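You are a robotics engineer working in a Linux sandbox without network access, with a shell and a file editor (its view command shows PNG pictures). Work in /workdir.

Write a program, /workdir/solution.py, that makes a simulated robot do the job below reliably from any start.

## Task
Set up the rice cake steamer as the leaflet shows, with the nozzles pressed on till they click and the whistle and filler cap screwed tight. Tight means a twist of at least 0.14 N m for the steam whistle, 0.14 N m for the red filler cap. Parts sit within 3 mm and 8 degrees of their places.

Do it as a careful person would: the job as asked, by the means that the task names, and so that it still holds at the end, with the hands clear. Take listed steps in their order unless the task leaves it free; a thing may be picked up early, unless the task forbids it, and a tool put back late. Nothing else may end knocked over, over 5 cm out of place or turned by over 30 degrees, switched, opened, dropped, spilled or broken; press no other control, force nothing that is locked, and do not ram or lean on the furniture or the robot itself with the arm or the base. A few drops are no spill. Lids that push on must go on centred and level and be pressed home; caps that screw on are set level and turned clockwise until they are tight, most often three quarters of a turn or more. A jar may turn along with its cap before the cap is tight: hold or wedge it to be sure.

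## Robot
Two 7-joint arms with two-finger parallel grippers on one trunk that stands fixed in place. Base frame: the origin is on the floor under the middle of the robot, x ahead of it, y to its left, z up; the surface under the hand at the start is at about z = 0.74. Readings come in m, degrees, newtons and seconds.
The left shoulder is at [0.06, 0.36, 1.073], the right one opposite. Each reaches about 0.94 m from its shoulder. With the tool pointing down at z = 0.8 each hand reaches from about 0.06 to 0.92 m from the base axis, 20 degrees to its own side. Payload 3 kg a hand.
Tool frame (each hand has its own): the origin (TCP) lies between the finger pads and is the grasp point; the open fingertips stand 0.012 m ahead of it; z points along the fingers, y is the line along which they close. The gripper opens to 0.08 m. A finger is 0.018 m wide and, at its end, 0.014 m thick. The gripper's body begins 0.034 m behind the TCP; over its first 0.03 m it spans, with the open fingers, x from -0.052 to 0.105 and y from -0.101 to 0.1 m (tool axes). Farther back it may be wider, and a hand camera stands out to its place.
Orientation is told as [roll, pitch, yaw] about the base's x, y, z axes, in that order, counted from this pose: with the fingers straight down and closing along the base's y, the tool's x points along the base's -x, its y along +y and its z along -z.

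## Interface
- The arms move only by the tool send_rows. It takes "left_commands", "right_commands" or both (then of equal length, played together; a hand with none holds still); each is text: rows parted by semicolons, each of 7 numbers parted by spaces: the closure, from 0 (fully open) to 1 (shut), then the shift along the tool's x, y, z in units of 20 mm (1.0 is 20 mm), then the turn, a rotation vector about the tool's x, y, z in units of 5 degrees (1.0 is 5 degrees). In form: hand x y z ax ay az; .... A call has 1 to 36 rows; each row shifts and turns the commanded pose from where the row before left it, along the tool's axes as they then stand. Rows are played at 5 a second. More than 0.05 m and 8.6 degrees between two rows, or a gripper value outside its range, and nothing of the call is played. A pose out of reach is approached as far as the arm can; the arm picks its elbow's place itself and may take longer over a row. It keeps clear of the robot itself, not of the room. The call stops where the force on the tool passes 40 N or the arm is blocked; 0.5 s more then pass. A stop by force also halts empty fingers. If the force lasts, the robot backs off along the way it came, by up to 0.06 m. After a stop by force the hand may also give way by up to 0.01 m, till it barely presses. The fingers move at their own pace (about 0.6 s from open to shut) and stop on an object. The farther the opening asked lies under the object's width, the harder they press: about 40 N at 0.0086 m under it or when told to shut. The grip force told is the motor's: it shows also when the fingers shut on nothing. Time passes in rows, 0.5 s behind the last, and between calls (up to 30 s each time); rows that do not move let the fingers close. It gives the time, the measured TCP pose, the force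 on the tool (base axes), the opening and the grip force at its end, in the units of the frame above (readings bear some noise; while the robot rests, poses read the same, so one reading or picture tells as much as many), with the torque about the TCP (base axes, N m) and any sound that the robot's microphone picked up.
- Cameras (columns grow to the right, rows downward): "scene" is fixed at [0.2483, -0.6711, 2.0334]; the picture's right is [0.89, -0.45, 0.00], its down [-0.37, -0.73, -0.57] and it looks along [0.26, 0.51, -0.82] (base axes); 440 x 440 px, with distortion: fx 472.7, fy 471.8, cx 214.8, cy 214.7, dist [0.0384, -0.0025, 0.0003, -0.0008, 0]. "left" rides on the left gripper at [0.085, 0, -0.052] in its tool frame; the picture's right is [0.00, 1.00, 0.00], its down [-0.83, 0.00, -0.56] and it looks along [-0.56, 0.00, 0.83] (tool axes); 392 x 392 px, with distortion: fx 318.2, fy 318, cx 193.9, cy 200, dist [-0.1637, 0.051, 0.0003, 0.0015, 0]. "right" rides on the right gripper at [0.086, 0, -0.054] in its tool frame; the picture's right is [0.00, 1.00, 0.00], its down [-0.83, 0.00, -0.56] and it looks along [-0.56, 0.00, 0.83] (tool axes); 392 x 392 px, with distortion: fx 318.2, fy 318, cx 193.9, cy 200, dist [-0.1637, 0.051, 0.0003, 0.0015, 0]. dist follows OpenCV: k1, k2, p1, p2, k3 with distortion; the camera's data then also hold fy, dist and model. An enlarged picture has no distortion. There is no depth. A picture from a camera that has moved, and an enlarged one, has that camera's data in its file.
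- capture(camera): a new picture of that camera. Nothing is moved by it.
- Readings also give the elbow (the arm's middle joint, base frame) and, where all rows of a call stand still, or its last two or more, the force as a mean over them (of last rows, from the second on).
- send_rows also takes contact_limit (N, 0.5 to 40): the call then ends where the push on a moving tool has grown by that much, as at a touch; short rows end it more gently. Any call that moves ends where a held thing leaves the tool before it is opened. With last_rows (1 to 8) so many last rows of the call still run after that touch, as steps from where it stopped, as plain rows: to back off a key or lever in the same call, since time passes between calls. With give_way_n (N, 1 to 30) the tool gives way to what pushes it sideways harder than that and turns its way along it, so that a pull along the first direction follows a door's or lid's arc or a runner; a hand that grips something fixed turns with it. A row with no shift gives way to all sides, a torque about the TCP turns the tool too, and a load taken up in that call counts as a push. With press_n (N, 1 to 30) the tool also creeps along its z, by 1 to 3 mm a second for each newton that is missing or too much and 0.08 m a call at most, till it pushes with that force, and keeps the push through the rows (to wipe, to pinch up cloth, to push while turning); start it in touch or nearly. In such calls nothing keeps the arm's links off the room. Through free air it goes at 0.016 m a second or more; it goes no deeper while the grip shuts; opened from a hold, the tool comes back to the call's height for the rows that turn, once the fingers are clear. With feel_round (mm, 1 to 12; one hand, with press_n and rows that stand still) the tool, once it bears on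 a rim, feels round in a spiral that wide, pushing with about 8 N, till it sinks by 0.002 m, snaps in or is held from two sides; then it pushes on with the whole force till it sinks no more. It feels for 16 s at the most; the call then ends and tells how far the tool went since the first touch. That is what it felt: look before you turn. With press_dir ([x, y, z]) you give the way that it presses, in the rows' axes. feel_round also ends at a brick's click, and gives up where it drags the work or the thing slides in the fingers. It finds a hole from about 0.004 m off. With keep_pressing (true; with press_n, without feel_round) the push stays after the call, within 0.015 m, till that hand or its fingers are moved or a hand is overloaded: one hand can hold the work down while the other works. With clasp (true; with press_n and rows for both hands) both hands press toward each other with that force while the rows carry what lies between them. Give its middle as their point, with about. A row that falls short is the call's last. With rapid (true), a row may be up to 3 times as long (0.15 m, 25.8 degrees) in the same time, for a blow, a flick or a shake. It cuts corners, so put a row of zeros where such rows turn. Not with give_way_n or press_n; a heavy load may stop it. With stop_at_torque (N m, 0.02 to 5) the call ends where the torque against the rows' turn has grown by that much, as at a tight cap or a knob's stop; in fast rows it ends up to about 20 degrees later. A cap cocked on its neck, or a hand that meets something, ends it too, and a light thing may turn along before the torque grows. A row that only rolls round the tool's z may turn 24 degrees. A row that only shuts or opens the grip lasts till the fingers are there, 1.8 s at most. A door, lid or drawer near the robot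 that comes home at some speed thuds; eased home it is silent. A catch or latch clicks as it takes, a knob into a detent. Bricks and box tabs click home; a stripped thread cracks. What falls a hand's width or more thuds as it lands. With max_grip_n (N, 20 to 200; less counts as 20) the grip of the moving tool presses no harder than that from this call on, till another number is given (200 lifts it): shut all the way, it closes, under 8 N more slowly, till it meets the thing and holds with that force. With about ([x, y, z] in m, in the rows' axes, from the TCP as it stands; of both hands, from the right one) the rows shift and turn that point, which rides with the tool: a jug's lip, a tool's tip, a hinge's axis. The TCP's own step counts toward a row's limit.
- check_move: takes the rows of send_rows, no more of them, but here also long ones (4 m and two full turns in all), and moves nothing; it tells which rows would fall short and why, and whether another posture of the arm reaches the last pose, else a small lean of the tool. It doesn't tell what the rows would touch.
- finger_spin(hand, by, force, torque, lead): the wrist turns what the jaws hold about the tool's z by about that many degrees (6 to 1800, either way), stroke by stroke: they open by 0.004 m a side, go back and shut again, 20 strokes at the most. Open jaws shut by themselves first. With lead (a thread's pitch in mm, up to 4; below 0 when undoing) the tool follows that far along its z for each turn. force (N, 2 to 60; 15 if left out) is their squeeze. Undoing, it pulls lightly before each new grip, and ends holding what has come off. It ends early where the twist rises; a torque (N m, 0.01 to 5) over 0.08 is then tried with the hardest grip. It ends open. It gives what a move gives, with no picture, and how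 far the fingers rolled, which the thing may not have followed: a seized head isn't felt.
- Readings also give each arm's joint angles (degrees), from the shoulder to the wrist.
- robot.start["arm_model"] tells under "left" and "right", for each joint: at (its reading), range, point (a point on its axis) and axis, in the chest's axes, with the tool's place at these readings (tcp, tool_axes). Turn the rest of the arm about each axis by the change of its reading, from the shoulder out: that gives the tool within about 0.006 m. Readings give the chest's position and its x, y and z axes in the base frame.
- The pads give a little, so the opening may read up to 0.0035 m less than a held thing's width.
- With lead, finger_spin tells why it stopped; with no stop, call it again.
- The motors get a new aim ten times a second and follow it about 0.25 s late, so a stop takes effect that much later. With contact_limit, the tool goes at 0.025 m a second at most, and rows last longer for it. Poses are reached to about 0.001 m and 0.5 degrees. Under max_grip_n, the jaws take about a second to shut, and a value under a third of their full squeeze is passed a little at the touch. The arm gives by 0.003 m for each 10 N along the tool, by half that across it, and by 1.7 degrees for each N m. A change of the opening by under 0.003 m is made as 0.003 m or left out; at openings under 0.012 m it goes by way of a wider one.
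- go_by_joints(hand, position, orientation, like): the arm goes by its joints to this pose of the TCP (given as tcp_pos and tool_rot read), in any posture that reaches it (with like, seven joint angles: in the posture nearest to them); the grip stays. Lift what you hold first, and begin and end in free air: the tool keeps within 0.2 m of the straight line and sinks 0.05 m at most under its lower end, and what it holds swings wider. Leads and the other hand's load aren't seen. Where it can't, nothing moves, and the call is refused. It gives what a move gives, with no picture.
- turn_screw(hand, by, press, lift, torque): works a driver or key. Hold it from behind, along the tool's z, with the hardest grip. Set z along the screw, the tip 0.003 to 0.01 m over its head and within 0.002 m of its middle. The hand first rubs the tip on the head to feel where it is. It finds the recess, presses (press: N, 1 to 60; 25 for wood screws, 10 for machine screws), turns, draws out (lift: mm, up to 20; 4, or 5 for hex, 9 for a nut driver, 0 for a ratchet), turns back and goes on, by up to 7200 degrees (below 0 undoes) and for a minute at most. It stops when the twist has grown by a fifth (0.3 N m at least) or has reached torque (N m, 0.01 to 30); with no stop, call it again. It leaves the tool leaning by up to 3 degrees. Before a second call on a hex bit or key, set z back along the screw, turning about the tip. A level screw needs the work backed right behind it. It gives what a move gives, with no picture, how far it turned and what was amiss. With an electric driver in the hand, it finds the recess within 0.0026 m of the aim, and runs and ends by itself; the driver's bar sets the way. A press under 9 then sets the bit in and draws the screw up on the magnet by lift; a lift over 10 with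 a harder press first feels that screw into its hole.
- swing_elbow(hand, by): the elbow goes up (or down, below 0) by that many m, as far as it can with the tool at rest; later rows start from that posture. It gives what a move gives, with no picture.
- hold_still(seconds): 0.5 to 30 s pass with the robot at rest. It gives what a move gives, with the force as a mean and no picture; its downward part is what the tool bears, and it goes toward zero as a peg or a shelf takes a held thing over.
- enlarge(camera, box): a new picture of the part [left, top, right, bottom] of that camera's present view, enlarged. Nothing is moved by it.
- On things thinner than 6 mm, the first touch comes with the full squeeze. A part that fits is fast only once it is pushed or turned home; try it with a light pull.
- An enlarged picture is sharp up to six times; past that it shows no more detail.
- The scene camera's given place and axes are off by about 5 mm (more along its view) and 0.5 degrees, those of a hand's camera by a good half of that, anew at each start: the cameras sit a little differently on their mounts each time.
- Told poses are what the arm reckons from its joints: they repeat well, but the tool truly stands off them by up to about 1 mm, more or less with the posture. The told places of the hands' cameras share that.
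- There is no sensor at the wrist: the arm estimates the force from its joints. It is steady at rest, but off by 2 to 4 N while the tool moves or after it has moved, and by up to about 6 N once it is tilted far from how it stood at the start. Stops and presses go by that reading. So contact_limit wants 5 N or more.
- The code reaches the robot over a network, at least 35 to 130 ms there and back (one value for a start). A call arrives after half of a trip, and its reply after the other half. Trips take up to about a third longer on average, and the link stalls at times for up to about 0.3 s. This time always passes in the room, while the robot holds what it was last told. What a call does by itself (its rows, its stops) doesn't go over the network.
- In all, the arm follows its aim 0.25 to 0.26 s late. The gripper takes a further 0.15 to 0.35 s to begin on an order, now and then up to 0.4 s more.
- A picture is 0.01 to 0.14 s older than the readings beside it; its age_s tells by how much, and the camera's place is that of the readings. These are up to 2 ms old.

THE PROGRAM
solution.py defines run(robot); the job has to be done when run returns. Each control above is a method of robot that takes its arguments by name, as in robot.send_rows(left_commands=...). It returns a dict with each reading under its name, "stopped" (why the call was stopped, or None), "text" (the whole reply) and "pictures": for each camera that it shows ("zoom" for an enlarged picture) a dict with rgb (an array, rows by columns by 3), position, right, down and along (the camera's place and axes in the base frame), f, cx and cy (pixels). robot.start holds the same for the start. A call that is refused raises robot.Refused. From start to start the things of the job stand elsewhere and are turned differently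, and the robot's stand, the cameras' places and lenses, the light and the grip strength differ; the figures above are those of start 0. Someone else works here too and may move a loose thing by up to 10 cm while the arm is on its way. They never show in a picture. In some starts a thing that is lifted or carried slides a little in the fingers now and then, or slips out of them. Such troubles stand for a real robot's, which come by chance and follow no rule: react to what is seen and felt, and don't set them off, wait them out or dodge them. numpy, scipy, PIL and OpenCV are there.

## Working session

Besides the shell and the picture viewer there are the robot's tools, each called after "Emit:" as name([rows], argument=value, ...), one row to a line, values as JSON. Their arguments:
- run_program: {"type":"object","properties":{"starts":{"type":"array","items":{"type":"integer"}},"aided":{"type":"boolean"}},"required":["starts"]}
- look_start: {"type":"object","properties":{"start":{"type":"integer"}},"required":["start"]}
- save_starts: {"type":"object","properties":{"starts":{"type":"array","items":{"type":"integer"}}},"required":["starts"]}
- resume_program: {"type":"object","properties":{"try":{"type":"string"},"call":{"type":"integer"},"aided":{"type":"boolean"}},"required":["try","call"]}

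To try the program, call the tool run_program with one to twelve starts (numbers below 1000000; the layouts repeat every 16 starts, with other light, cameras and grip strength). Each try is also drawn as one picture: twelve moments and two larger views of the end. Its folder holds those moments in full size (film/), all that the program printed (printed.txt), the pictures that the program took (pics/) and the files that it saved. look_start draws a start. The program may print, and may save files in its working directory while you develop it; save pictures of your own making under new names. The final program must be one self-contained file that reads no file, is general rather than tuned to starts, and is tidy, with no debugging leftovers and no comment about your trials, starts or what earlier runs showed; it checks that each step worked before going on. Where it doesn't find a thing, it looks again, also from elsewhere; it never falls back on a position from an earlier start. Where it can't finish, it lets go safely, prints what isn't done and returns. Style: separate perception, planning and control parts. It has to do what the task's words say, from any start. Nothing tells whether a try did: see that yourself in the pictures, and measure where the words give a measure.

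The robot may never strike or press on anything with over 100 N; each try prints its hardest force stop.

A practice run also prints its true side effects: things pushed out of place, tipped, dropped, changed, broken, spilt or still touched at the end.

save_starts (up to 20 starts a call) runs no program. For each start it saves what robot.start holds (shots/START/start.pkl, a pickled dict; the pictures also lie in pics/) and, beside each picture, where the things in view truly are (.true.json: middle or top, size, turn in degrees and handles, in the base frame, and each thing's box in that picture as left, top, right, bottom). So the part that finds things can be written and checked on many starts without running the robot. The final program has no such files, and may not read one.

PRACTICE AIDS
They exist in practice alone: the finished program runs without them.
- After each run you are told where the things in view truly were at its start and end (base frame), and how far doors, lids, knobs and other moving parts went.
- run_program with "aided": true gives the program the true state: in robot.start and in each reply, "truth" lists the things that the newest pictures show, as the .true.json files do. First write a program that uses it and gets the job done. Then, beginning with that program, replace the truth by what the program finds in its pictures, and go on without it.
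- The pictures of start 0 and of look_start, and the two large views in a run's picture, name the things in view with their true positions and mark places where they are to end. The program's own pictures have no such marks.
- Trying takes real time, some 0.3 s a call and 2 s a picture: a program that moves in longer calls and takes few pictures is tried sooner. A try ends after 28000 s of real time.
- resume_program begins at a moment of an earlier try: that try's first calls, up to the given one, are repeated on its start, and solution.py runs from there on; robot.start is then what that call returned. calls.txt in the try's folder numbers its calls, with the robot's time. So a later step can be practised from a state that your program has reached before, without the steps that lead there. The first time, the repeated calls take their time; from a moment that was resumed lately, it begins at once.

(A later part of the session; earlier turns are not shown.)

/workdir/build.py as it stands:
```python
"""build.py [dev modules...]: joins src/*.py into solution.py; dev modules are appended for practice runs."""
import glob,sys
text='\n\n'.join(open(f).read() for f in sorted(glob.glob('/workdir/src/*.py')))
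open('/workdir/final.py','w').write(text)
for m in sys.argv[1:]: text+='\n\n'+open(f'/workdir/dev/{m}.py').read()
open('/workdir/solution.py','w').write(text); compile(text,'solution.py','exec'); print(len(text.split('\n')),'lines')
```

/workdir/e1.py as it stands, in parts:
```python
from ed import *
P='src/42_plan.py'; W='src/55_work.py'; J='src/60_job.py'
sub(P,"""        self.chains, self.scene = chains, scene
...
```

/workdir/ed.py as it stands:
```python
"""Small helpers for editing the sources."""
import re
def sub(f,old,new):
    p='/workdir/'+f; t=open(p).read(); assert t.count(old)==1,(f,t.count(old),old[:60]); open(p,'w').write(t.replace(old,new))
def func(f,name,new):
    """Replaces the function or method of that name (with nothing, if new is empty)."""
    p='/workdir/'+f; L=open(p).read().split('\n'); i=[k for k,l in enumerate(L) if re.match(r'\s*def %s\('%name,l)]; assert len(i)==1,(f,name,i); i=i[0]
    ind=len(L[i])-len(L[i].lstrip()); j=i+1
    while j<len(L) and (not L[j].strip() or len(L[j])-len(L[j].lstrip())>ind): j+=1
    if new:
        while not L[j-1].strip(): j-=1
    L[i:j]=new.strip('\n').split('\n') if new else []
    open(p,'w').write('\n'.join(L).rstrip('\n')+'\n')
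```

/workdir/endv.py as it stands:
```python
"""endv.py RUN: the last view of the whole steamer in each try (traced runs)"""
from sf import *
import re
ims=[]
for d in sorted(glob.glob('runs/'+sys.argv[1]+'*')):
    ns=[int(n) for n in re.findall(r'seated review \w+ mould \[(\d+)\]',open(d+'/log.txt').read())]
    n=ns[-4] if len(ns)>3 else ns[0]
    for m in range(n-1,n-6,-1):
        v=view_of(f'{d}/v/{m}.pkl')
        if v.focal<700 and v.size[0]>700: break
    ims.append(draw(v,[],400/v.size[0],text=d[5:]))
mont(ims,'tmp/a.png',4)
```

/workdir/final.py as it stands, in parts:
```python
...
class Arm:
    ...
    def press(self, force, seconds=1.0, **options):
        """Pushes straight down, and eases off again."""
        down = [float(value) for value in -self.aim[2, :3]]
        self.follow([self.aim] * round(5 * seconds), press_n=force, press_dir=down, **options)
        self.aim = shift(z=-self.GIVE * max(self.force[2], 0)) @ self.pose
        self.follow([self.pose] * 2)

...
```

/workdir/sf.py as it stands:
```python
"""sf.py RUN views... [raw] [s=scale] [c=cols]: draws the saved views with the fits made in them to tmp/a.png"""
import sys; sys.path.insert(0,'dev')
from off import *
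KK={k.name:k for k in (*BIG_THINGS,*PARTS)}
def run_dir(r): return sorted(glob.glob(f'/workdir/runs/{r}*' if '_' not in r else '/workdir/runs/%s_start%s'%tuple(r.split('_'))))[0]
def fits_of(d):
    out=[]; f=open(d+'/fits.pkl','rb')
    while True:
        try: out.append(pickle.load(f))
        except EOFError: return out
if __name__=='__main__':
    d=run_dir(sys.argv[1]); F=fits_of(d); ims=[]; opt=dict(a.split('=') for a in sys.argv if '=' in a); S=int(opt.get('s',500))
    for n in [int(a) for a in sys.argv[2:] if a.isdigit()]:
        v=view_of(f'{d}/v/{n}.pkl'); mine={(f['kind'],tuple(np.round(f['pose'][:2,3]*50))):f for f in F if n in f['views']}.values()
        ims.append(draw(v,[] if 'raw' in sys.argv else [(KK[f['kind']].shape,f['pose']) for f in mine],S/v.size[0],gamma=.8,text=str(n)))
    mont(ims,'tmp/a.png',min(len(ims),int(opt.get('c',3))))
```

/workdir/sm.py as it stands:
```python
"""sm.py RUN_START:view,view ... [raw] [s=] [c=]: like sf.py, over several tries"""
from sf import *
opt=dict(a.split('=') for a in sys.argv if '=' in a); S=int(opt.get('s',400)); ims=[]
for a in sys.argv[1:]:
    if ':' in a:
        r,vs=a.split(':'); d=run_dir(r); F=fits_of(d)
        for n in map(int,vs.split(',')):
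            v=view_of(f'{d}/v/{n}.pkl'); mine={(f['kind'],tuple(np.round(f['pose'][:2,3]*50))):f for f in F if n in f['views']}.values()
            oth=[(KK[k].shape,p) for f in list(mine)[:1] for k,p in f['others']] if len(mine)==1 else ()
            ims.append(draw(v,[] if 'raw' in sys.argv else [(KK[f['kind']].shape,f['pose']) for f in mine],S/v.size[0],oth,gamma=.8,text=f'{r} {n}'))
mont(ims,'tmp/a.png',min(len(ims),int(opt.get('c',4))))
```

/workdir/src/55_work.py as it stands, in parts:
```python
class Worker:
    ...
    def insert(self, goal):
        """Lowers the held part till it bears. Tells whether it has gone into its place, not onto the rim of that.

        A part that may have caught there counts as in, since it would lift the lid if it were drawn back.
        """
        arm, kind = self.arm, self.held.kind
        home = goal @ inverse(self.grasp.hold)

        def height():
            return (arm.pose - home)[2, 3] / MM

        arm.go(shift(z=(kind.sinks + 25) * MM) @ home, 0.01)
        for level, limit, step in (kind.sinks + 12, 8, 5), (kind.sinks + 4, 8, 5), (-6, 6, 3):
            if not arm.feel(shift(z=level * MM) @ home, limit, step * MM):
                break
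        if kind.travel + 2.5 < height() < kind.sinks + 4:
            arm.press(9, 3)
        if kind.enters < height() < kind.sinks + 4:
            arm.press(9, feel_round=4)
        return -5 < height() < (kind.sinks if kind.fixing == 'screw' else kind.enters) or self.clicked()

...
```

```bash
cd /workdir && export OMP_NUM_THREADS=1 OPENBLAS_NUM_THREADS=1; for d in runs/02[2-9]* runs/03* runs/04*; do awk -v d=${d:5} '/locate_held filler/{if(!h)h=$0} /PLAN/{h=""} /INSERT filler/{n=$NF; sub("lean","",n); if(n+0>12) print d, $4,$5,$6,$7,$NF, "|", h}' $d/log.txt 2>/dev/null; done | sed 's/locate_held filler cap//; s/  */ /g' | cut -c1-150; python3 sm.py 040_110:24,26,27,50 s=500 c=2
```

```text
022_start56 True [-1.3 -2.8 4.7](0.1 lean27 | [21] s0.98 n125 [0.3 -0.1 -0.0](0.0 0.2 -0.0)
022_start60 True [-0.1 0.1 3.4](-0.2 lean30 | [31] s1.00 n125 [1.1 -0.0 -0.1](-0.2 0.1 0.1)
022_start63 True [0.4 0.0 3.6](0.1 lean30 | [26] s0.99 n128 [0.1 -0.0 -0.2](-0.3 0.2 0.2)
022_start75 True [0.6 0.6 5.8](-0.0 lean31 | [26] s0.95 n105 [-1.7 -0.2 -0.6](-0.3 -5.1 -1.5)
022_start78 True [0.5 -0.0 5.0](0.4 lean32 | [26] s0.98 n103 [-0.8 -0.0 -0.8](0.1 3.8 1.2)
027_start68 True [-0.2 0.2 4.5](-0.0 lean14 | [21] s0.96 n107 [-0.6 -0.1 0.1](-0.0 0.1 -0.0)
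030_start72 True [0.4 -0.4 3.7](-0.1 lean26 | [38] s0.98 n125 [0.2 -0.1 0.1](-0.0 0.0 0.0)
030_start76 True [-0.2 -0.0 3.4](-0.2 lean31 | [31] s0.99 n135 [2.9 0.3 4.0](-7.4 0.1 3.6)
030_start79 True [0.7 -0.2 4.1](-0.0 lean30 | [26] s1.00 n128 [0.1 -0.0 -0.2](-0.3 -0.1 0.2)
030_start91 True [0.1 -0.2 4.7](-0.3 lean26 | [26] s0.95 n103 [-0.8 -0.2 -1.6](-0.2 -0.2 -0.1)
030_start94 False [-0.3 0.6 14.8](0.1 lean35 | [26] s0.96 n83 [2.1 -0.1 -1.8](0.0 -0.1 0.0)
030_start94 True [0.3 -0.4 5.0](-0.6 lean30 | [26] s0.96 n83 [2.1 -0.1 -1.8](0.0 -0.1 0.0)
031_start84 True [-0.0 0.3 4.2](0.1 lean16 | [92] s0.94 n107 [-0.2 -0.1 0.0](-0.2 -0.1 -0.0)
031_start88 True [-0.8 -0.8 4.5](0.2 lean27 | [21] s0.99 n125 [-0.3 -0.1 -0.3](-0.3 0.1 0.1)
032_start84 True [-0.1 -0.2 4.2](0.1 lean15 | [41] s0.95 n104 [-0.4 -0.0 -0.1](0.4 0.6 0.1)
034_start92 True [0.5 0.5 3.2](-0.1 lean32 | [31] s0.95 n127 [0.1 0.0 0.2](-0.0 2.0 0.0)
034_start95 False [-0.8 -2.0 8.8](0.0 lean44 | [147] s0.97 n78 [-0.7 0.7 1.9](-7.0 -1.5 -0.3)
039_start100 True [0.3 -0.4 5.3](-0.1 lean14 | [21] s0.96 n108 [-0.7 -0.1 -0.1](-0.0 -0.4 -0.0)
039_start104 True [0.5 0.0 7.9](0.1 lean26 | [38] s1.00 n123 [0.5 -0.1 -0.1](-0.2 0.2 0.1)
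040_start107 True [-0.1 -0.1 4.6](0.2 lean27 | [26] s0.98 n106 [-1.8 -0.2 0.5](-0.4 1.9 -2.6)
040_start110 False [-0.4 0.0 15.1](-0.0 lean35 | [26] s0.96 n83 [2.8 -0.1 -1.9](0.1 -0.2 0.0)
040_start110 False [-0.2 0.2 15.0](0.3 lean35 | [26] s0.96 n83 [2.8 -0.1 -1.9](0.1 -0.2 0.0)
040_start110 False [0.2 0.4 14.9](-0.1 lean35 | [26] s0.96 n83 [2.8 -0.1 -1.9](0.1 -0.2 0.0)
040_start111 True [-0.1 -0.1 4.0](-0.3 lean30 | [26] s1.00 n129 [-0.4 -0.1 -0.3](-0.1 -0.2 0.1)
```

View /workdir/tmp/a.png

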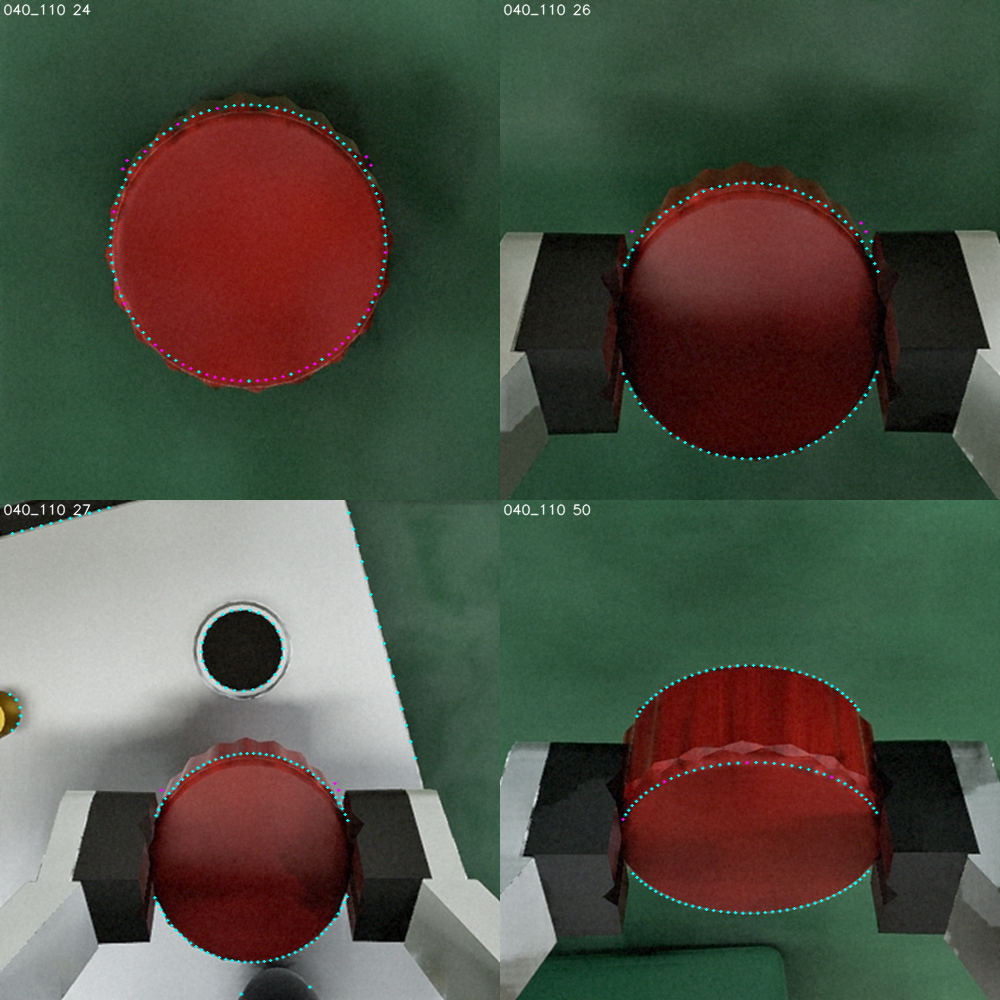

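```bash
cd /workdir && cat > e_tmp.py <<'EOF'
from ed import *
sub('src/55_work.py','''        if kind.travel + 2.5 < height() < kind.sinks + 4:
            arm.press(9, 3)
        if kind.enters < height() < kind.sinks + 4:
''','''        if kind.travel + 2.5 < height() < kind.sinks + 6:
            arm.press(9, 3)
        if kind.enters < height() < kind.sinks + 6:
''')
EOF
python3 e_tmp.py && rm e_tmp.py && echo whistle > tmp/upto.txt && echo "040_start110 115" > tmp/resume.txt && python3 build.py trace upto
```

```text
2396 lines
```

Emit:
resume_program(try="040_start110", call=115)

```text
start 110: the program ran to its end; ended at 353 s after 95 calls; force stops 0; side effects: none; picture: runs/041_start110/film.png
truly, at the start (base frame, m): steamer boiler middle [0.601, 0.155, 0.782], turned 6.0 degrees; steamer lid middle [0.766, 0.429, 0.76], turned -81.0 degrees; cake strainer middle [0.514, -0.064, 0.748], turned -117.0 degrees; bamboo mould middle [0.798, 0.064, 0.776], turned 21.0 degrees; cake strainer middle [0.589, 0.0, 0.748], turned -25.0 degrees; bamboo mould middle [0.8, -0.003, 0.776], turned 5.0 degrees; cake strainer middle [0.6, -0.135, 0.748], turned -16.0 degrees; bamboo mould middle [0.495, -0.234, 0.776], turned -132.0 degrees; cake strainer middle [0.818, -0.132, 0.748], turned -106.0 degrees; bamboo mould middle [0.81, -0.39, 0.776], turned -39.0 degrees; cake pusher middle [0.676, -0.239, 0.803], turned -95.0 degrees; steam nozzle middle [0.635, 0.386, 0.749], turned 1.0 degrees; steam nozzle middle [0.62, 0.477, 0.749], turned -6.0 degrees; steam nozzle middle [0.583, 0.572, 0.749], turned 56.0 degrees; steam nozzle middle [0.525, 0.359, 0.749], turned 164.0 degrees; steam whistle middle [0.791, 0.173, 0.75], turned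 -98.0 degrees
truly, at the end (base frame, m): steamer boiler middle [0.601, 0.155, 0.782], turned 6.0 degrees; steamer lid middle [0.6, 0.155, 0.837], turned -175.0 degrees; cake strainer middle [0.514, -0.064, 0.748], turned -117.0 degrees; bamboo mould middle [0.798, 0.064, 0.776], turned 21.0 degrees; cake strainer middle [0.589, 0.0, 0.748], turned -25.0 degrees; bamboo mould middle [0.8, -0.003, 0.776], turned 5.0 degrees; cake strainer middle [0.6, -0.135, 0.748], turned -16.0 degrees; bamboo mould middle [0.495, -0.234, 0.776], turned -132.0 degrees; cake strainer middle [0.818, -0.132, 0.748], turned -106.0 degrees; bamboo mould middle [0.81, -0.39, 0.776], turned -39.0 degrees; cake pusher middle [0.379, -0.13, 0.748], turned -114.0 degrees; steam nozzle middle [0.635, 0.386, 0.749], turned 1.0 degrees; steam nozzle middle [0.62, 0.477, 0.749], turned -6.0 degrees; steam nozzle middle [0.583, 0.572, 0.749], turned 56.0 degrees; steam nozzle middle [0.525, 0.359, 0.749], turned 164.0 degrees; steam whistle middle [0.791, 0.173, 0.75], turned -98.0 degrees
```

```bash
cd /workdir && grep -E "PLAN|INSERT|press_n|TWIST|seated|locate_held" runs/041_start110/log.txt | cut -c1-200; python3 build.py trace; cat src/50_arm.py
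```

```text
PLAN pusher [675.6 -239.2 802.9] t0 set down right lean38 op27 c4.6/25.9
    locate_held pusher [4] s0.85 n176 [-1.8 -0.2 0.3](0.2 0.2 -0.2)
    locate_held pusher [5] s0.85 n179 [0.2 0.2 -0.2](-0.1 0.3 0.0)
PLAN filler cap [935.5 -295.2 747.1] t0 mount right lean35 op43 c5.5/10.6
    locate_held filler cap [9] s0.95 n83 [-0.1 -0.1 -0.0](0.0 -0.0 0.0)
    locate_held filler cap [10] s1.00 n94 [-0.2 -0.0 -0.0](-0.0 3.8 -0.2)
    locate_held filler cap [11] s0.98 n94 [0.0 0.0 0.0](-0.0 -0.0 -0.0)
INSERT filler cap True [0.4 -0.1 5.1](-0.1 0.2 -0.0) lean31
    seated check_seat True filler cap [12] s0.88 n105 [1.1 0.4 4.3](-1.0 2.3 -0.0)
TWIST [0.17 0.21 0.16 0.07] mean 0.15
TWIST [0.24 0.43 0.4  0.34 0.2  0.25 0.24 0.28 0.36 0.51 0.52 0.36] mean 0.41
    seated check_seat True filler cap [16] s0.96 n138 [0.4 0.3 0.8](-0.4 -0.3 -0.0)
2384 lines
# ======================================================================================================
# Control
# ======================================================================================================

class Trouble(Exception):
    """A step has not worked out as it was planned."""


class Replan(Trouble):
    """What was seen or felt at close range calls for another grasp."""


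class Arm:
    """One arm with its gripper and its camera."""
    GIVE = 0.4 * MM     # how far the tool stays behind its aim for each newton that it pushes with

    def __init__(self, robot, side):
        self.robot, self.side = robot, side
        self.chain = Chain(robot.start, side)
        self.mount = NOMINAL_MOUNT
        self.heard = set()              # the sounds since this was last cleared
        self.read(robot.start)
        self.aim = self.pose            # the commanded pose, from which the next row starts
        self.opening = FULL_OPENING     # the commanded opening

    def read(self, reply):
        self.pose = shift(*reply[f'{self.side}_tcp_pos'])
        self.pose[:3, :3] = Rotation.from_euler('xyz', reply[f'{self.side}_tool_rot'], degrees=True).as_matrix()
        self.pose = self.pose @ FINGERS_DOWN
        self.width = reply[f'{self.side}_gripper_width']
        self.force = np.array(reply[f'{self.side}_wrist_force'])
        self.moment = np.array(reply[f'{self.side}_moment'])
        self.roll = reply[f'{self.side}_joint angles'][6]
        self.stopped, self.text = reply['stopped'], reply['text']
        self.heard.update(line for line in self.text.splitlines() if line.startswith('heard'))
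        if self.stopped:
            self.aim = self.pose

    def follow(self, poses, **options):
        """Plays one row for each pose. Tells whether they all ran without a stop."""
        for first in range(0, len(poses), 36):
            rows = []
            for pose in poses[first:first + 36]:
                step = difference(inverse(self.aim) @ pose, np.eye(4))
                rows.append([1 - self.opening / FULL_OPENING, *step[:3] / 0.02, *np.degrees(step[3:]) / 5])
                self.aim = pose
            text = '; '.join(' '.join(f'{value:.5f}' for value in row) for row in rows)
            self.read(self.robot.send_rows(**{f'{self.side}_commands': text}, **options))
            if self.stopped or 'leant on something' in self.text:
                return False
            if 'out of reach' not in self.text:
                error = difference(self.pose, self.aim)
                self.aim = nudged(self.aim, error * np.clip(1 - 0.5 * MM / (length(error[:3]) + 1e-9), 0.25, 1))
        return True

    def travel(self, poses):
        """Goes through free air."""
        if poses and not self.follow([*poses, poses[-1]]):
            raise Trouble(f'the {self.side} arm did not get through ({self.stopped or "it touched something"})')
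        if not np.allclose(difference(self.pose, self.aim), 0, atol=[8 * MM] * 3 + [0.08] * 3):
            raise Trouble(f'the {self.side} arm does not reach where it was sent')

    def go(self, pose, step=0.03):
        self.travel(self.chain.between(self.aim, pose, step))

    def feel(self, pose, limit=8, step=5 * MM):
        """Goes slowly and stops at a touch. Tells whether the tool got to the pose."""
        return self.follow([*self.chain.between(self.aim, pose, step, 3), pose], contact_limit=limit)

    def press(self, force, seconds=1.0, **options):
        """Pushes straight down, and eases off again."""
        down = [float(value) for value in -self.aim[2, :3]]
        self.follow([self.aim] * round(5 * seconds), press_n=force, press_dir=down, **options)
        self.aim = shift(z=-self.GIVE * max(self.force[2], 0)) @ self.pose
        self.follow([self.pose] * 2)

    def straighten(self):
        """Brings the elbow back up, from where long moves let it wander, and lets the arm come to rest."""
        like = self.chain.postures(self.aim[None])[0][0]
        if np.isfinite(like).all():
            orientation = Rotation.from_matrix((self.aim @ FINGERS_DOWN)[:3, :3]).as_euler('xyz', degrees=True)
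            with contextlib.suppress(self.robot.Refused):
                self.read(self.robot.go_by_joints(hand=self.side, position=self.aim[:3, 3].tolist(),
                                                  orientation=orientation.tolist(), like=like.tolist()))
                self.follow([self.aim])

    def set_jaws(self, opening, **options):
        self.opening = min(opening, FULL_OPENING)
        aim = self.aim
        self.follow([aim, aim], **options)
        self.aim = aim

    def shut(self, force=200):
        self.set_jaws(0, max_grip_n=force)

    def twist(self, steps, enough=np.inf):
        """Rolls the tool clockwise in small steps. Gives the torque (N m) against each of them."""
        torques = []
        while len(torques) < steps and not (len(torques) > 3 and np.mean(torques[-4:]) > enough):
            self.follow([self.aim @ turn(Z, 2.5)] * 2)
            torques.append(self.moment[2])
        return torques

    def spin(self, degrees, **options):
        """Turns what is between the fingers, stroke by stroke, and leaves the wrist with room to roll either way.

        Gives how far the fingers rolled, and whether the twist stopped them.
        """
        reply = self.robot.finger_spin(hand=self.side, by=degrees, **options)
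        self.read(reply)
        self.aim = self.pose
        self.set_jaws(self.width + PLAY * (reply[f'{self.side}_gripper_force'] > 2))
        off_middle = self.roll - (self.chain.low[6] + self.chain.high[6]) / 2
        back = self.chain.sense * (off_middle - np.clip(off_middle, -90, 90))
        self.travel([self.aim @ turn(Z, angle) for angle in np.linspace(0, back, 2 + int(abs(back) / 8))])
        return abs(reply['fingers rolled']), 'twist' in (reply['stopped'] or '')

    def picture(self, box):
        box = [float(value) for value in np.clip(box, 0, PICTURE_SIZE)]
        return self.robot.enlarge(camera=self.side, box=box)['pictures']['zoom']

    def view(self, picture):
        return View(picture, self.pose @ self.mount, [(Shape(boxes=finger_boxes(self.width)), self.pose)])

    def look_around(self):
        """The camera's whole view, at twice its plain sharpness."""
        halves = ((0, PICTURE_SIZE / 2 + 4), (PICTURE_SIZE / 2 - 4, PICTURE_SIZE))
        return self.view(stitched([self.picture((left, top, right, bottom))
                                   for left, right in halves for top, bottom in halves]))

    def look_at(self, *bodies, margin=12 * MM):
        """An enlarged view of the (shape, pose) bodies."""
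        lens = self.robot.start['pictures'][self.side]
        back = inverse(self.pose @ self.mount)
        local = np.vstack([transform(back @ pose, shape.corners) for shape, pose in bodies])
        depths = np.maximum(local[:, 2:], 0.03)
        slopes = np.clip(np.vstack([local[:, :2] - margin, local[:, :2] + margin]) / np.tile(depths, (2, 1)), -0.7, 0.7)
        pixels = (lens['cx'], lens['cy']) + lens['f'] * slopes * (1 + lens['dist'][0] * slopes ** 2)
        half = np.clip(np.ptp(pixels, axis=0).max() / 2, PICTURE_SIZE / 12, PICTURE_SIZE / 2)
        middle = np.clip((pixels.min(0) + pixels.max(0)) / 2, half, PICTURE_SIZE - half)
        return self.view(self.picture([*middle - half, *middle + half]))

    def calibrate(self):
        """Measures how the camera sits on the hand. Tells whether that worked."""
        self.set_jaws(FULL_OPENING)
        mount = camera_mount([self.picture(box) for box in PAD_BOXES], self.width)
        if mount is not None:
            self.mount = mount
        return mount is not None
```

Emit:
run_program(starts=[114,115,116,117,118,119,120,121])

```text
start 114: the program ran to its end; ended at 1021 s after 722 calls; force stops 0; side effects: none; picture: runs/042_start114/film.png
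truly, at the start (base frame, m): steamer boiler middle [0.585, 0.186, 0.782], turned 92.0 degrees; steamer lid middle [0.699, 0.574, 0.76], turned 149.0 degrees; cake strainer middle [0.839, -0.309, 0.748], turned -36.0 degrees; bamboo mould middle [0.75, 0.043, 0.776], turned -86.0 degrees; cake strainer middle [0.565, -0.228, 0.748], turned -171.0 degrees; bamboo mould middle [0.715, -0.31, 0.776], turned -92.0 degrees; cake strainer middle [0.73, 0.099, 0.748], turned 30.0 degrees; bamboo mould middle [0.397, 0.044, 0.776], turned 115.0 degrees; cake strainer middle [0.488, -0.07, 0.748], turned 27.0 degrees; bamboo mould middle [0.915, -0.277, 0.776], turned -28.0 degrees; cake pusher middle [0.608, -0.23, 0.803], turned -83.0 degrees; steam nozzle middle [0.344, 0.247, 0.749], turned -27.0 degrees; steam nozzle middle [0.718, 0.295, 0.749], turned 27.0 degrees; steam nozzle middle [0.498, 0.387, 0.749], turned 84.0 degrees; steam nozzle middle [0.436, 0.252, 0.749], turned 39.0 degrees; steam whistle middle [0.66, -0.145, 0.75], turned -47.0 degrees
truly, at the end (base frame, m): steamer boiler middle [0.584, 0.187, 0.782], turned 92.0 degrees; steamer lid middle [0.584, 0.186, 0.837], turned 92.0 degrees; bamboo mould middle [0.616, 0.156, 0.868], turned 62.0 degrees; bamboo mould middle [0.617, 0.097, 0.868], turned -1.0 degrees; cake strainer middle [0.615, 0.217, 0.848], turned -66.0 degrees; bamboo mould middle [0.614, 0.216, 0.868], turned 72.0 degrees; bamboo mould middle [0.612, 0.277, 0.868], turned 33.0 degrees; cake pusher middle [0.545, 0.294, 0.887], turned 141.0 degrees; steam nozzle middle [0.615, 0.217, 0.837], turned -122.0 degrees; steam nozzle middle [0.613, 0.277, 0.837], turned 105.0 degrees; steam nozzle middle [0.616, 0.157, 0.837], turned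 174.0 degrees; steam whistle middle [0.548, 0.24, 0.858], turned -178.0 degrees; red filler cap middle [0.553, 0.095, 0.835], turned -89.0 degrees
Trouble with the pusher: the pusher does not sit where it should.
The steamer is set up.

start 115: the program ran to its end; ended at 967 s after 639 calls; force stops 0; side effects: none; picture: runs/042_start115/film.png
truly, at the start (base frame, m): steamer boiler middle [0.55, 0.242, 0.782], turned 31.0 degrees; steamer lid middle [0.724, 0.599, 0.76], turned 86.0 degrees; cake strainer middle [0.52, -0.096, 0.748], turned -62.0 degrees; bamboo mould middle [0.596, 0.044, 0.776], turned -151.0 degrees; cake strainer middle [0.618, -0.105, 0.748], turned -72.0 degrees; bamboo mould middle [0.463, -0.032, 0.776], turned -175.0 degrees; cake strainer middle [0.786, -0.25, 0.748], turned 77.0 degrees; bamboo mould middle [0.564, -0.212, 0.776], turned 109.0 degrees; cake strainer middle [0.508, 0.072, 0.748], turned -117.0 degrees; bamboo mould middle [0.717, -0.341, 0.776], turned -26.0 degrees; cake pusher middle [0.67, -0.215, 0.803], turned -90.0 degrees; steam nozzle middle [0.583, 0.449, 0.749], turned 164.0 degrees; steam nozzle middle [0.464, 0.56, 0.749], turned -134.0 degrees; steam nozzle middle [0.505, 0.457, 0.749], turned 23.0 degrees; steam nozzle middle [0.549, 0.534, 0.749], turned 74.0 degrees; steam whistle middle [0.817, 0.094, 0.75], turned 97.0 degrees
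truly, at the end (base frame, m): steamer boiler middle [0.55, 0.241, 0.782], turned 31.0 degrees; steamer lid middle [0.55, 0.243, 0.837], turned -149.0 degrees; bamboo mould middle [0.609, 0.317, 0.868], turned 46.0 degrees; bamboo mould middle [0.455, 0.224, 0.868], turned -91.0 degrees; cake strainer middle [0.456, 0.224, 0.848], turned -176.0 degrees; cake pusher middle [0.476, 0.156, 0.887], turned 31.0 degrees; steam nozzle middle [0.611, 0.316, 0.837], turned -75.0 degrees; steam nozzle middle [0.508, 0.255, 0.838], turned 112.0 degrees; steam nozzle middle [0.559, 0.285, 0.837], turned -121.0 degrees; steam whistle middle [0.52, 0.185, 0.858], turned 25.0 degrees; red filler cap middle [0.644, 0.26, 0.835], turned -85.0 degrees
The steamer is set up.

start 116: the program ran to its end; ended at 971 s after 625 calls; force stops 0; side effects: none; picture: runs/042_start116/film.png
truly, at the start (base frame, m): steamer boiler middle [0.519, -0.042, 0.782], turned 158.0 degrees; steamer lid middle [0.845, 0.401, 0.76], turned -65.0 degrees; cake strainer middle [0.628, -0.512, 0.748], turned -72.0 degrees; bamboo mould middle [0.753, -0.116, 0.776], turned -173.0 degrees; cake strainer middle [0.731, -0.424, 0.748], turned -89.0 degrees; bamboo mould middle [0.553, -0.41, 0.776], turned -59.0 degrees; cake strainer middle [0.853, -0.298, 0.748], turned -95.0 degrees; bamboo mould middle [0.762, -0.48, 0.776], turned -153.0 degrees; cake strainer middle [0.746, -0.202, 0.748], turned 6.0 degrees; bamboo mould middle [0.531, -0.275, 0.776], turned -80.0 degrees; cake pusher middle [0.654, -0.408, 0.803], turned -94.0 degrees; steam nozzle middle [0.797, 0.023, 0.749], turned -29.0 degrees; steam nozzle middle [0.67, 0.226, 0.749], turned -175.0 degrees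; steam nozzle middle [0.591, 0.421, 0.749], turned -9.0 degrees; steam nozzle middle [0.41, 0.29, 0.749], turned 45.0 degrees; steam whistle middle [0.465, -0.192, 0.75], turned -177.0 degrees
truly, at the end (base frame, m): steamer boiler middle [0.519, -0.042, 0.782], turned 158.0 degrees; steamer lid middle [0.518, -0.042, 0.837], turned -23.0 degrees; bamboo mould middle [0.477, -0.06, 0.868], turned 67.0 degrees; bamboo mould middle [0.533, -0.083, 0.868], turned 79.0 degrees; bamboo mould middle [0.422, -0.036, 0.868], turned 126.0 degrees; bamboo mould middle [0.588, -0.106, 0.868], turned 176.0 degrees; cake pusher middle [0.631, -0.051, 0.887], turned -111.0 degrees; steam nozzle middle [0.589, -0.106, 0.838], turned 143.0 degrees; steam nozzle middle [0.423, -0.037, 0.837], turned 74.0 degrees; steam nozzle middle [0.478, -0.06, 0.837], turned 86.0 degrees; steam nozzle middle [0.533, -0.083, 0.838], turned -141.0 degrees; steam whistle middle [0.582, -0.032, 0.858], turned 66.0 degrees; red filler cap middle [0.448, 0.023, 0.835], turned -82.0 degrees
The steamer is set up.

start 117: the program ran to its end; ended at 1313 s after 978 calls; force stops 0; side effects: none; picture: runs/042_start117/film.png
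truly, at the start (base frame, m): steamer boiler middle [0.608, 0.193, 0.782], turned -77.0 degrees; steamer lid middle [0.721, 0.623, 0.76], turned 108.0 degrees; cake strainer middle [0.732, -0.146, 0.748], turned -102.0 degrees; bamboo mould middle [0.804, -0.17, 0.776], turned -165.0 degrees; cake strainer middle [0.48, 0.104, 0.748], turned 89.0 degrees; bamboo mould middle [0.4, -0.048, 0.776], turned 171.0 degrees; cake strainer middle [0.745, 0.107, 0.748], turned 118.0 degrees; bamboo mould middle [0.605, -0.074, 0.776], turned -177.0 degrees; cake strainer middle [0.629, -0.243, 0.748], turned 33.0 degrees; bamboo mould middle [0.595, -0.018, 0.776], turned -177.0 degrees; cake pusher middle [0.67, -0.215, 0.803], turned -90.0 degrees; steam nozzle middle [0.707, 0.409, 0.749], turned 28.0 degrees; steam nozzle middle [0.425, 0.179, 0.749], turned -116.0 degrees; steam nozzle middle [0.564, 0.617, 0.749], turned -116.0 degrees; steam nozzle middle [0.543, 0.44, 0.749], turned -30.0 degrees; steam whistle middle [0.745, 0.181, 0.75], turned 169.0 degrees
truly, at the end (base frame, m): steamer boiler middle [0.608, 0.193, 0.782], turned -77.0 degrees; steamer lid middle [0.607, 0.193, 0.837], turned -77.0 degrees; bamboo mould middle [0.595, 0.098, 0.868], turned 28.0 degrees; bamboo mould middle [0.583, 0.156, 0.868], turned -26.0 degrees; cake strainer middle [0.596, 0.098, 0.848], turned 11.0 degrees; bamboo mould middle [0.569, 0.215, 0.868], turned -101.0 degrees; bamboo mould middle [0.556, 0.273, 0.868], turned -99.0 degrees; cake pusher middle [0.667, 0.095, 0.887], turned -137.0 degrees; steam nozzle middle [0.556, 0.274, 0.838], turned 85.0 degrees; steam nozzle middle [0.569, 0.215, 0.837], turned -73.0 degrees; steam nozzle middle [0.596, 0.098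, 0.837], turned 73.0 degrees; steam whistle middle [0.653, 0.147, 0.858], turned -2.0 degrees; red filler cap middle [0.619, 0.288, 0.835], turned -96.0 degrees
Trouble with the lid: the left arm did not get through (stopped in row 5 (left hand): the held thing left the tool; the commanded pose is now the measured one).
Trouble with the whistle: the fingers did not shut on the whistle as they should.
Trouble with the whistle: the left arm did not get through (stopped in row 5 (left hand): the held thing left the tool; the commanded pose is now the measured one).
The steamer is set up.

start 118: the program ran to its end; ended at 961 s after 632 calls; force stops 1, the hardest at 40 N; side effects: none; picture: runs/042_start118/film.png
truly, at the start (base frame, m): steamer boiler middle [0.497, 0.022, 0.782], turned -2.0 degrees; steamer lid middle [0.763, 0.305, 0.76], turned -88.0 degrees; cake strainer middle [0.763, -0.184, 0.749], turned -143.0 degrees; bamboo mould middle [0.529, -0.188, 0.776], turned -25.0 degrees; cake strainer middle [0.536, -0.334, 0.748], turned 163.0 degrees; bamboo mould middle [0.576, -0.269, 0.776], turned -172.0 degrees; cake strainer middle [0.534, -0.387, 0.748], turned 80.0 degrees; bamboo mould middle [0.541, -0.116, 0.776], turned -167.0 degrees; cake strainer middle [0.718, -0.412, 0.748], turned 174.0 degrees; bamboo mould middle [0.53, -0.473, 0.776], turned 17.0 degrees; cake pusher middle [0.67, -0.365, 0.803], turned -90.0 degrees; steam nozzle middle [0.765, 0.089, 0.749], turned 7.0 degrees; steam nozzle middle [0.606, 0.239, 0.749], turned -16.0 degrees; steam nozzle middle [0.453, 0.214, 0.749], turned 3.0 degrees; steam nozzle middle [0.58, 0.497, 0.749], turned -63.0 degrees; steam whistle middle [0.787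, -0.244, 0.75], turned 161.0 degrees
truly, at the end (base frame, m): steamer boiler middle [0.497, 0.022, 0.782], turned -2.0 degrees; steamer lid middle [0.498, 0.022, 0.837], turned 178.0 degrees; bamboo mould middle [0.53, 0.052, 0.868], turned 81.0 degrees; bamboo mould middle [0.588, 0.05, 0.868], turned -173.0 degrees; cake pusher middle [0.388, -0.009, 0.887], turned 10.0 degrees; steam nozzle middle [0.409, 0.058, 0.837], turned -145.0 degrees; steam nozzle middle [0.589, 0.05, 0.837], turned 147.0 degrees; steam nozzle middle [0.529, 0.053, 0.837], turned -58.0 degrees; red filler cap middle [0.586, -0.015, 0.835], turned 134.0 degrees
The steamer is set up.

start 119: the program ran to its end; ended at 1081 s after 661 calls; force stops 0; side effects: none; picture: runs/042_start119/film.png
truly, at the start (base frame, m): steamer boiler middle [0.637, 0.097, 0.782], turned -87.0 degrees; steamer lid middle [0.816, 0.493, 0.76], turned -164.0 degrees; cake strainer middle [0.802, 0.09, 0.748], turned 72.0 degrees; bamboo mould middle [0.742, -0.127, 0.776], turned 166.0 degrees; cake strainer middle [0.476, -0.284, 0.748], turned 153.0 degrees; bamboo mould middle [0.399, 0.009, 0.776], turned 178.0 degrees; cake strainer middle [0.75, -0.058, 0.748], turned 129.0 degrees; cake strainer middle [0.622, -0.414, 0.748], turned 67.0 degrees; bamboo mould middle [0.553, -0.347, 0.776], turned 87.0 degrees; cake pusher middle [0.673, -0.351, 0.803], turned -89.0 degrees; steam nozzle middle [0.519, 0.154, 0.749], turned -78.0 degrees; steam nozzle middle [0.51, 0.606, 0.749], turned 103.0 degrees; steam nozzle middle [0.511, 0.342, 0.749], turned 54.0 degrees; steam nozzle middle [0.689, 0.305, 0.749], turned -94.0 degrees; steam whistle middle [0.498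, 0.081, 0.75], turned 120.0 degrees; red filler cap middle [0.799, -0.201, 0.747], turned 123.0 degrees
truly, at the end (base frame, m): steamer boiler middle [0.637, 0.097, 0.782], turned -87.0 degrees; steamer lid middle [0.636, 0.097, 0.837], turned -87.0 degrees; cake strainer middle [0.605, 0.066, 0.849], turned -105.0 degrees; bamboo mould middle [0.601, 0.126, 0.868], turned 142.0 degrees; bamboo mould middle [0.599, 0.185, 0.868], turned -111.0 degrees; bamboo mould middle [0.608, 0.006, 0.868], turned 164.0 degrees; cake pusher middle [0.679, -0.009, 0.887], turned 21.0 degrees; steam nozzle middle [0.609, 0.006, 0.838], turned 17.0 degrees; steam nozzle middle [0.606, 0.066, 0.838], turned -33.0 degrees; steam nozzle middle [0.599, 0.185, 0.837], turned 44.0 degrees; steam whistle middle [0.673, 0.044, 0.858], turned -93.0 degrees
The steamer is set up.

start 120: the program ran to its end; ended at 1044 s after 722 calls; force stops 0; side effects: none; picture: runs/042_start120/film.png
truly, at the start (base frame, m): steamer boiler middle [0.634, 0.158, 0.782], turned -88.0 degrees; steamer lid middle [0.683, 0.53, 0.76], turned -91.0 degrees; cake strainer middle [0.711, -0.273, 0.748], turned -47.0 degrees; bamboo mould middle [0.539, -0.037, 0.776], turned -29.0 degrees; cake strainer middle [0.858, -0.097, 0.748], turned -141.0 degrees; bamboo mould middle [0.795, 0.155, 0.776], turned -23.0 degrees; cake strainer middle [0.639, -0.313, 0.748], turned 159.0 degrees; bamboo mould middle [0.528, -0.182, 0.776], turned -164.0 degrees; cake strainer middle [0.807, -0.108, 0.748], turned 27.0 degrees; bamboo mould middle [0.434, -0.234, 0.776], turned -78.0 degrees; cake pusher middle [0.663, -0.243, 0.803], turned -93.0 degrees; steam nozzle middle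 [0.507, 0.062, 0.749], turned -100.0 degrees; steam nozzle middle [0.548, 0.391, 0.749], turned 127.0 degrees; steam nozzle middle [0.518, 0.135, 0.749], turned 69.0 degrees; steam nozzle middle [0.404, 0.216, 0.749], turned 82.0 degrees; steam whistle middle [0.765, -0.107, 0.75], turned 72.0 degrees
truly, at the end (base frame, m): steamer boiler middle [0.638, 0.155, 0.782], turned -88.0 degrees; steamer lid middle [0.637, 0.155, 0.837], turned -88.0 degrees; cake strainer middle [0.605, 0.124, 0.848], turned 150.0 degrees; bamboo mould middle [0.602, 0.244, 0.868], turned 84.0 degrees; cake strainer middle [0.607, 0.064, 0.848], turned -78.0 degrees; bamboo mould middle [0.605, 0.124, 0.868], turned -103.0 degrees; cake strainer middle [0.603, 0.245, 0.848], turned 85.0 degrees; bamboo mould middle [0.604, 0.184, 0.868], turned 32.0 degrees; cake strainer middle [0.604, 0.185, 0.848], turned 89.0 degrees; bamboo mould middle [0.607, 0.064, 0.868], turned -7.0 degrees; cake pusher middle [0.677, 0.048, 0.887], turned 15.0 degrees; steam nozzle middle [0.606, 0.124, 0.837], turned 104.0 degrees; steam nozzle middle [0.603, 0.244, 0.837], turned -97.0 degrees; steam nozzle middle [0.608, 0.064, 0.837], turned 76.0 degrees; steam whistle middle [0.673, 0.101, 0.858], turned -58.0 degrees; red filler cap middle [0.667, 0.246, 0.835], turned -60.0 degrees
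Trouble with the whistle: the left arm did not get through (stopped in row 5 (left hand): the held thing left the tool; the commanded pose is now the measured one).
The steamer is set up.

start 121: the program ran to its end; ended at 975 s after 666 calls; force stops 0; side effects: none; picture: runs/042_start121/film.png
truly, at the start (base frame, m): steamer boiler middle [0.556, 0.111, 0.782], turned -175.0 degrees; steamer lid middle [0.737, 0.423, 0.76], turned 76.0 degrees; cake strainer middle [0.587, -0.452, 0.748], turned 12.0 degrees; bamboo mould middle [0.519, -0.339, 0.776], turned 168.0 degrees; cake strainer middle [0.602, -0.166, 0.748], turned -77.0 degrees; bamboo mould middle [0.844, -0.396, 0.776], turned -7.0 degrees; cake strainer middle [0.771, -0.244, 0.748], turned -40.0 degrees; bamboo mould middle [0.339, -0.12, 0.776], turned 39.0 degrees; cake strainer middle [0.683, -0.426, 0.748], turned -165.0 degrees; bamboo mould middle [0.817, -0.314, 0.776], turned -108.0 degrees; cake pusher middle [0.665, -0.36, 0.803], turned -101.0 degrees; steam nozzle middle [0.589, 0.346, 0.749], turned 135.0 degrees; steam nozzle middle [0.509, 0.236, 0.749], turned -124.0 degrees; steam nozzle middle [0.432, 0.44, 0.749], turned -51.0 degrees; steam nozzle middle [0.515, 0.341, 0.749], turned 5.0 degrees; steam whistle middle [0.482, -0.06, 0.75], turned 48.0 degrees
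truly, at the end (base frame, m): steamer boiler middle [0.556, 0.111, 0.782], turned -175.0 degrees; steamer lid middle [0.555, 0.111, 0.837], turned -175.0 degrees; bamboo mould middle [0.462, 0.134, 0.868], turned 55.0 degrees; bamboo mould middle [0.523, 0.139, 0.868], turned -138.0 degrees; bamboo mould middle [0.642, 0.15, 0.868], turned 120.0 degrees; bamboo mould middle [0.582, 0.146, 0.868], turned -49.0 degrees; cake pusher middle [0.451, 0.065, 0.887], turned -175.0 degrees; steam nozzle middle [0.642, 0.151, 0.838], turned 110.0 degrees; steam nozzle middle [0.463, 0.135, 0.838], turned -61.0 degrees; steam nozzle middle [0.523, 0.14, 0.837], turned 3.0 degrees; steam nozzle middle [0.582, 0.146, 0.837], turned 113.0 degrees; steam whistle middle [0.504, 0.072, 0.858], turned -63.0 degrees; red filler cap middle [0.648, 0.086, 0.835], turned 37.0 degrees
The steamer is set up.
```

```bash
cd /workdir && export OMP_NUM_THREADS=1 OPENBLAS_NUM_THREADS=1 && ls && ls runs | tail -30 && python3 endv.py 042 && wc -l src/*.py
```

```text
both.sh
build.py
data
dev
e1.py
e2.py
e3.py
ed.py
endv.py
final.py
fits.pkl
lg.sh
log.txt
mont.py
pics
runs
seg.sh
sf.py
shots
sm.py
solution.py
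src
st.py
start0
sv.py
t1.py
t10.py
t11.py
t12.py
t13.py
t14.py
t15.py
t16.py
t17.py
t18.py
t19.py
t2.py
t20.py
t21.py
t22.py
t23.py
t24.py
t25.py
t26.py
t27.py
t28.py
t29.py
t3.py
t30.py
t31.py
t32.py
t33.py
t34.py
t35.py
t36.py
t37.py
t38.py
t39.py
t4.py
t40.py
t41.py
t42.py
t43.py
t5.py
t6.py
t7.py
t8.py
t9.py
tdrop.py
tdrop2.py
tfind.py
tlid.py
tmap.py
tmp
tplan.py
truth.py
tsurv.py
034_start97
035_start95
036_start87
037_start95
038_start95
039_start100
039_start101
039_start102
039_start103
039_start104
039_start105
039_start98
039_start99
040_start106
040_start107
040_start108
040_start109
040_start110
040_start111
040_start112
040_start113
041_start110
042_start114
042_start115
042_start116
042_start117
042_start118
042_start119
042_start120
042_start121
    83 src/00_head.py
   106 src/10_shape.py
   176 src/12_kinds.py
   202 src/20_view.py
   106 src/25_locate.py
   321 src/30_find.py
   134 src/35_scene.py
   155 src/40_reach.py
   336 src/42_plan.py
   149 src/50_arm.py
   364 src/55_work.py
   120 src/60_job.py
  2252 total
```

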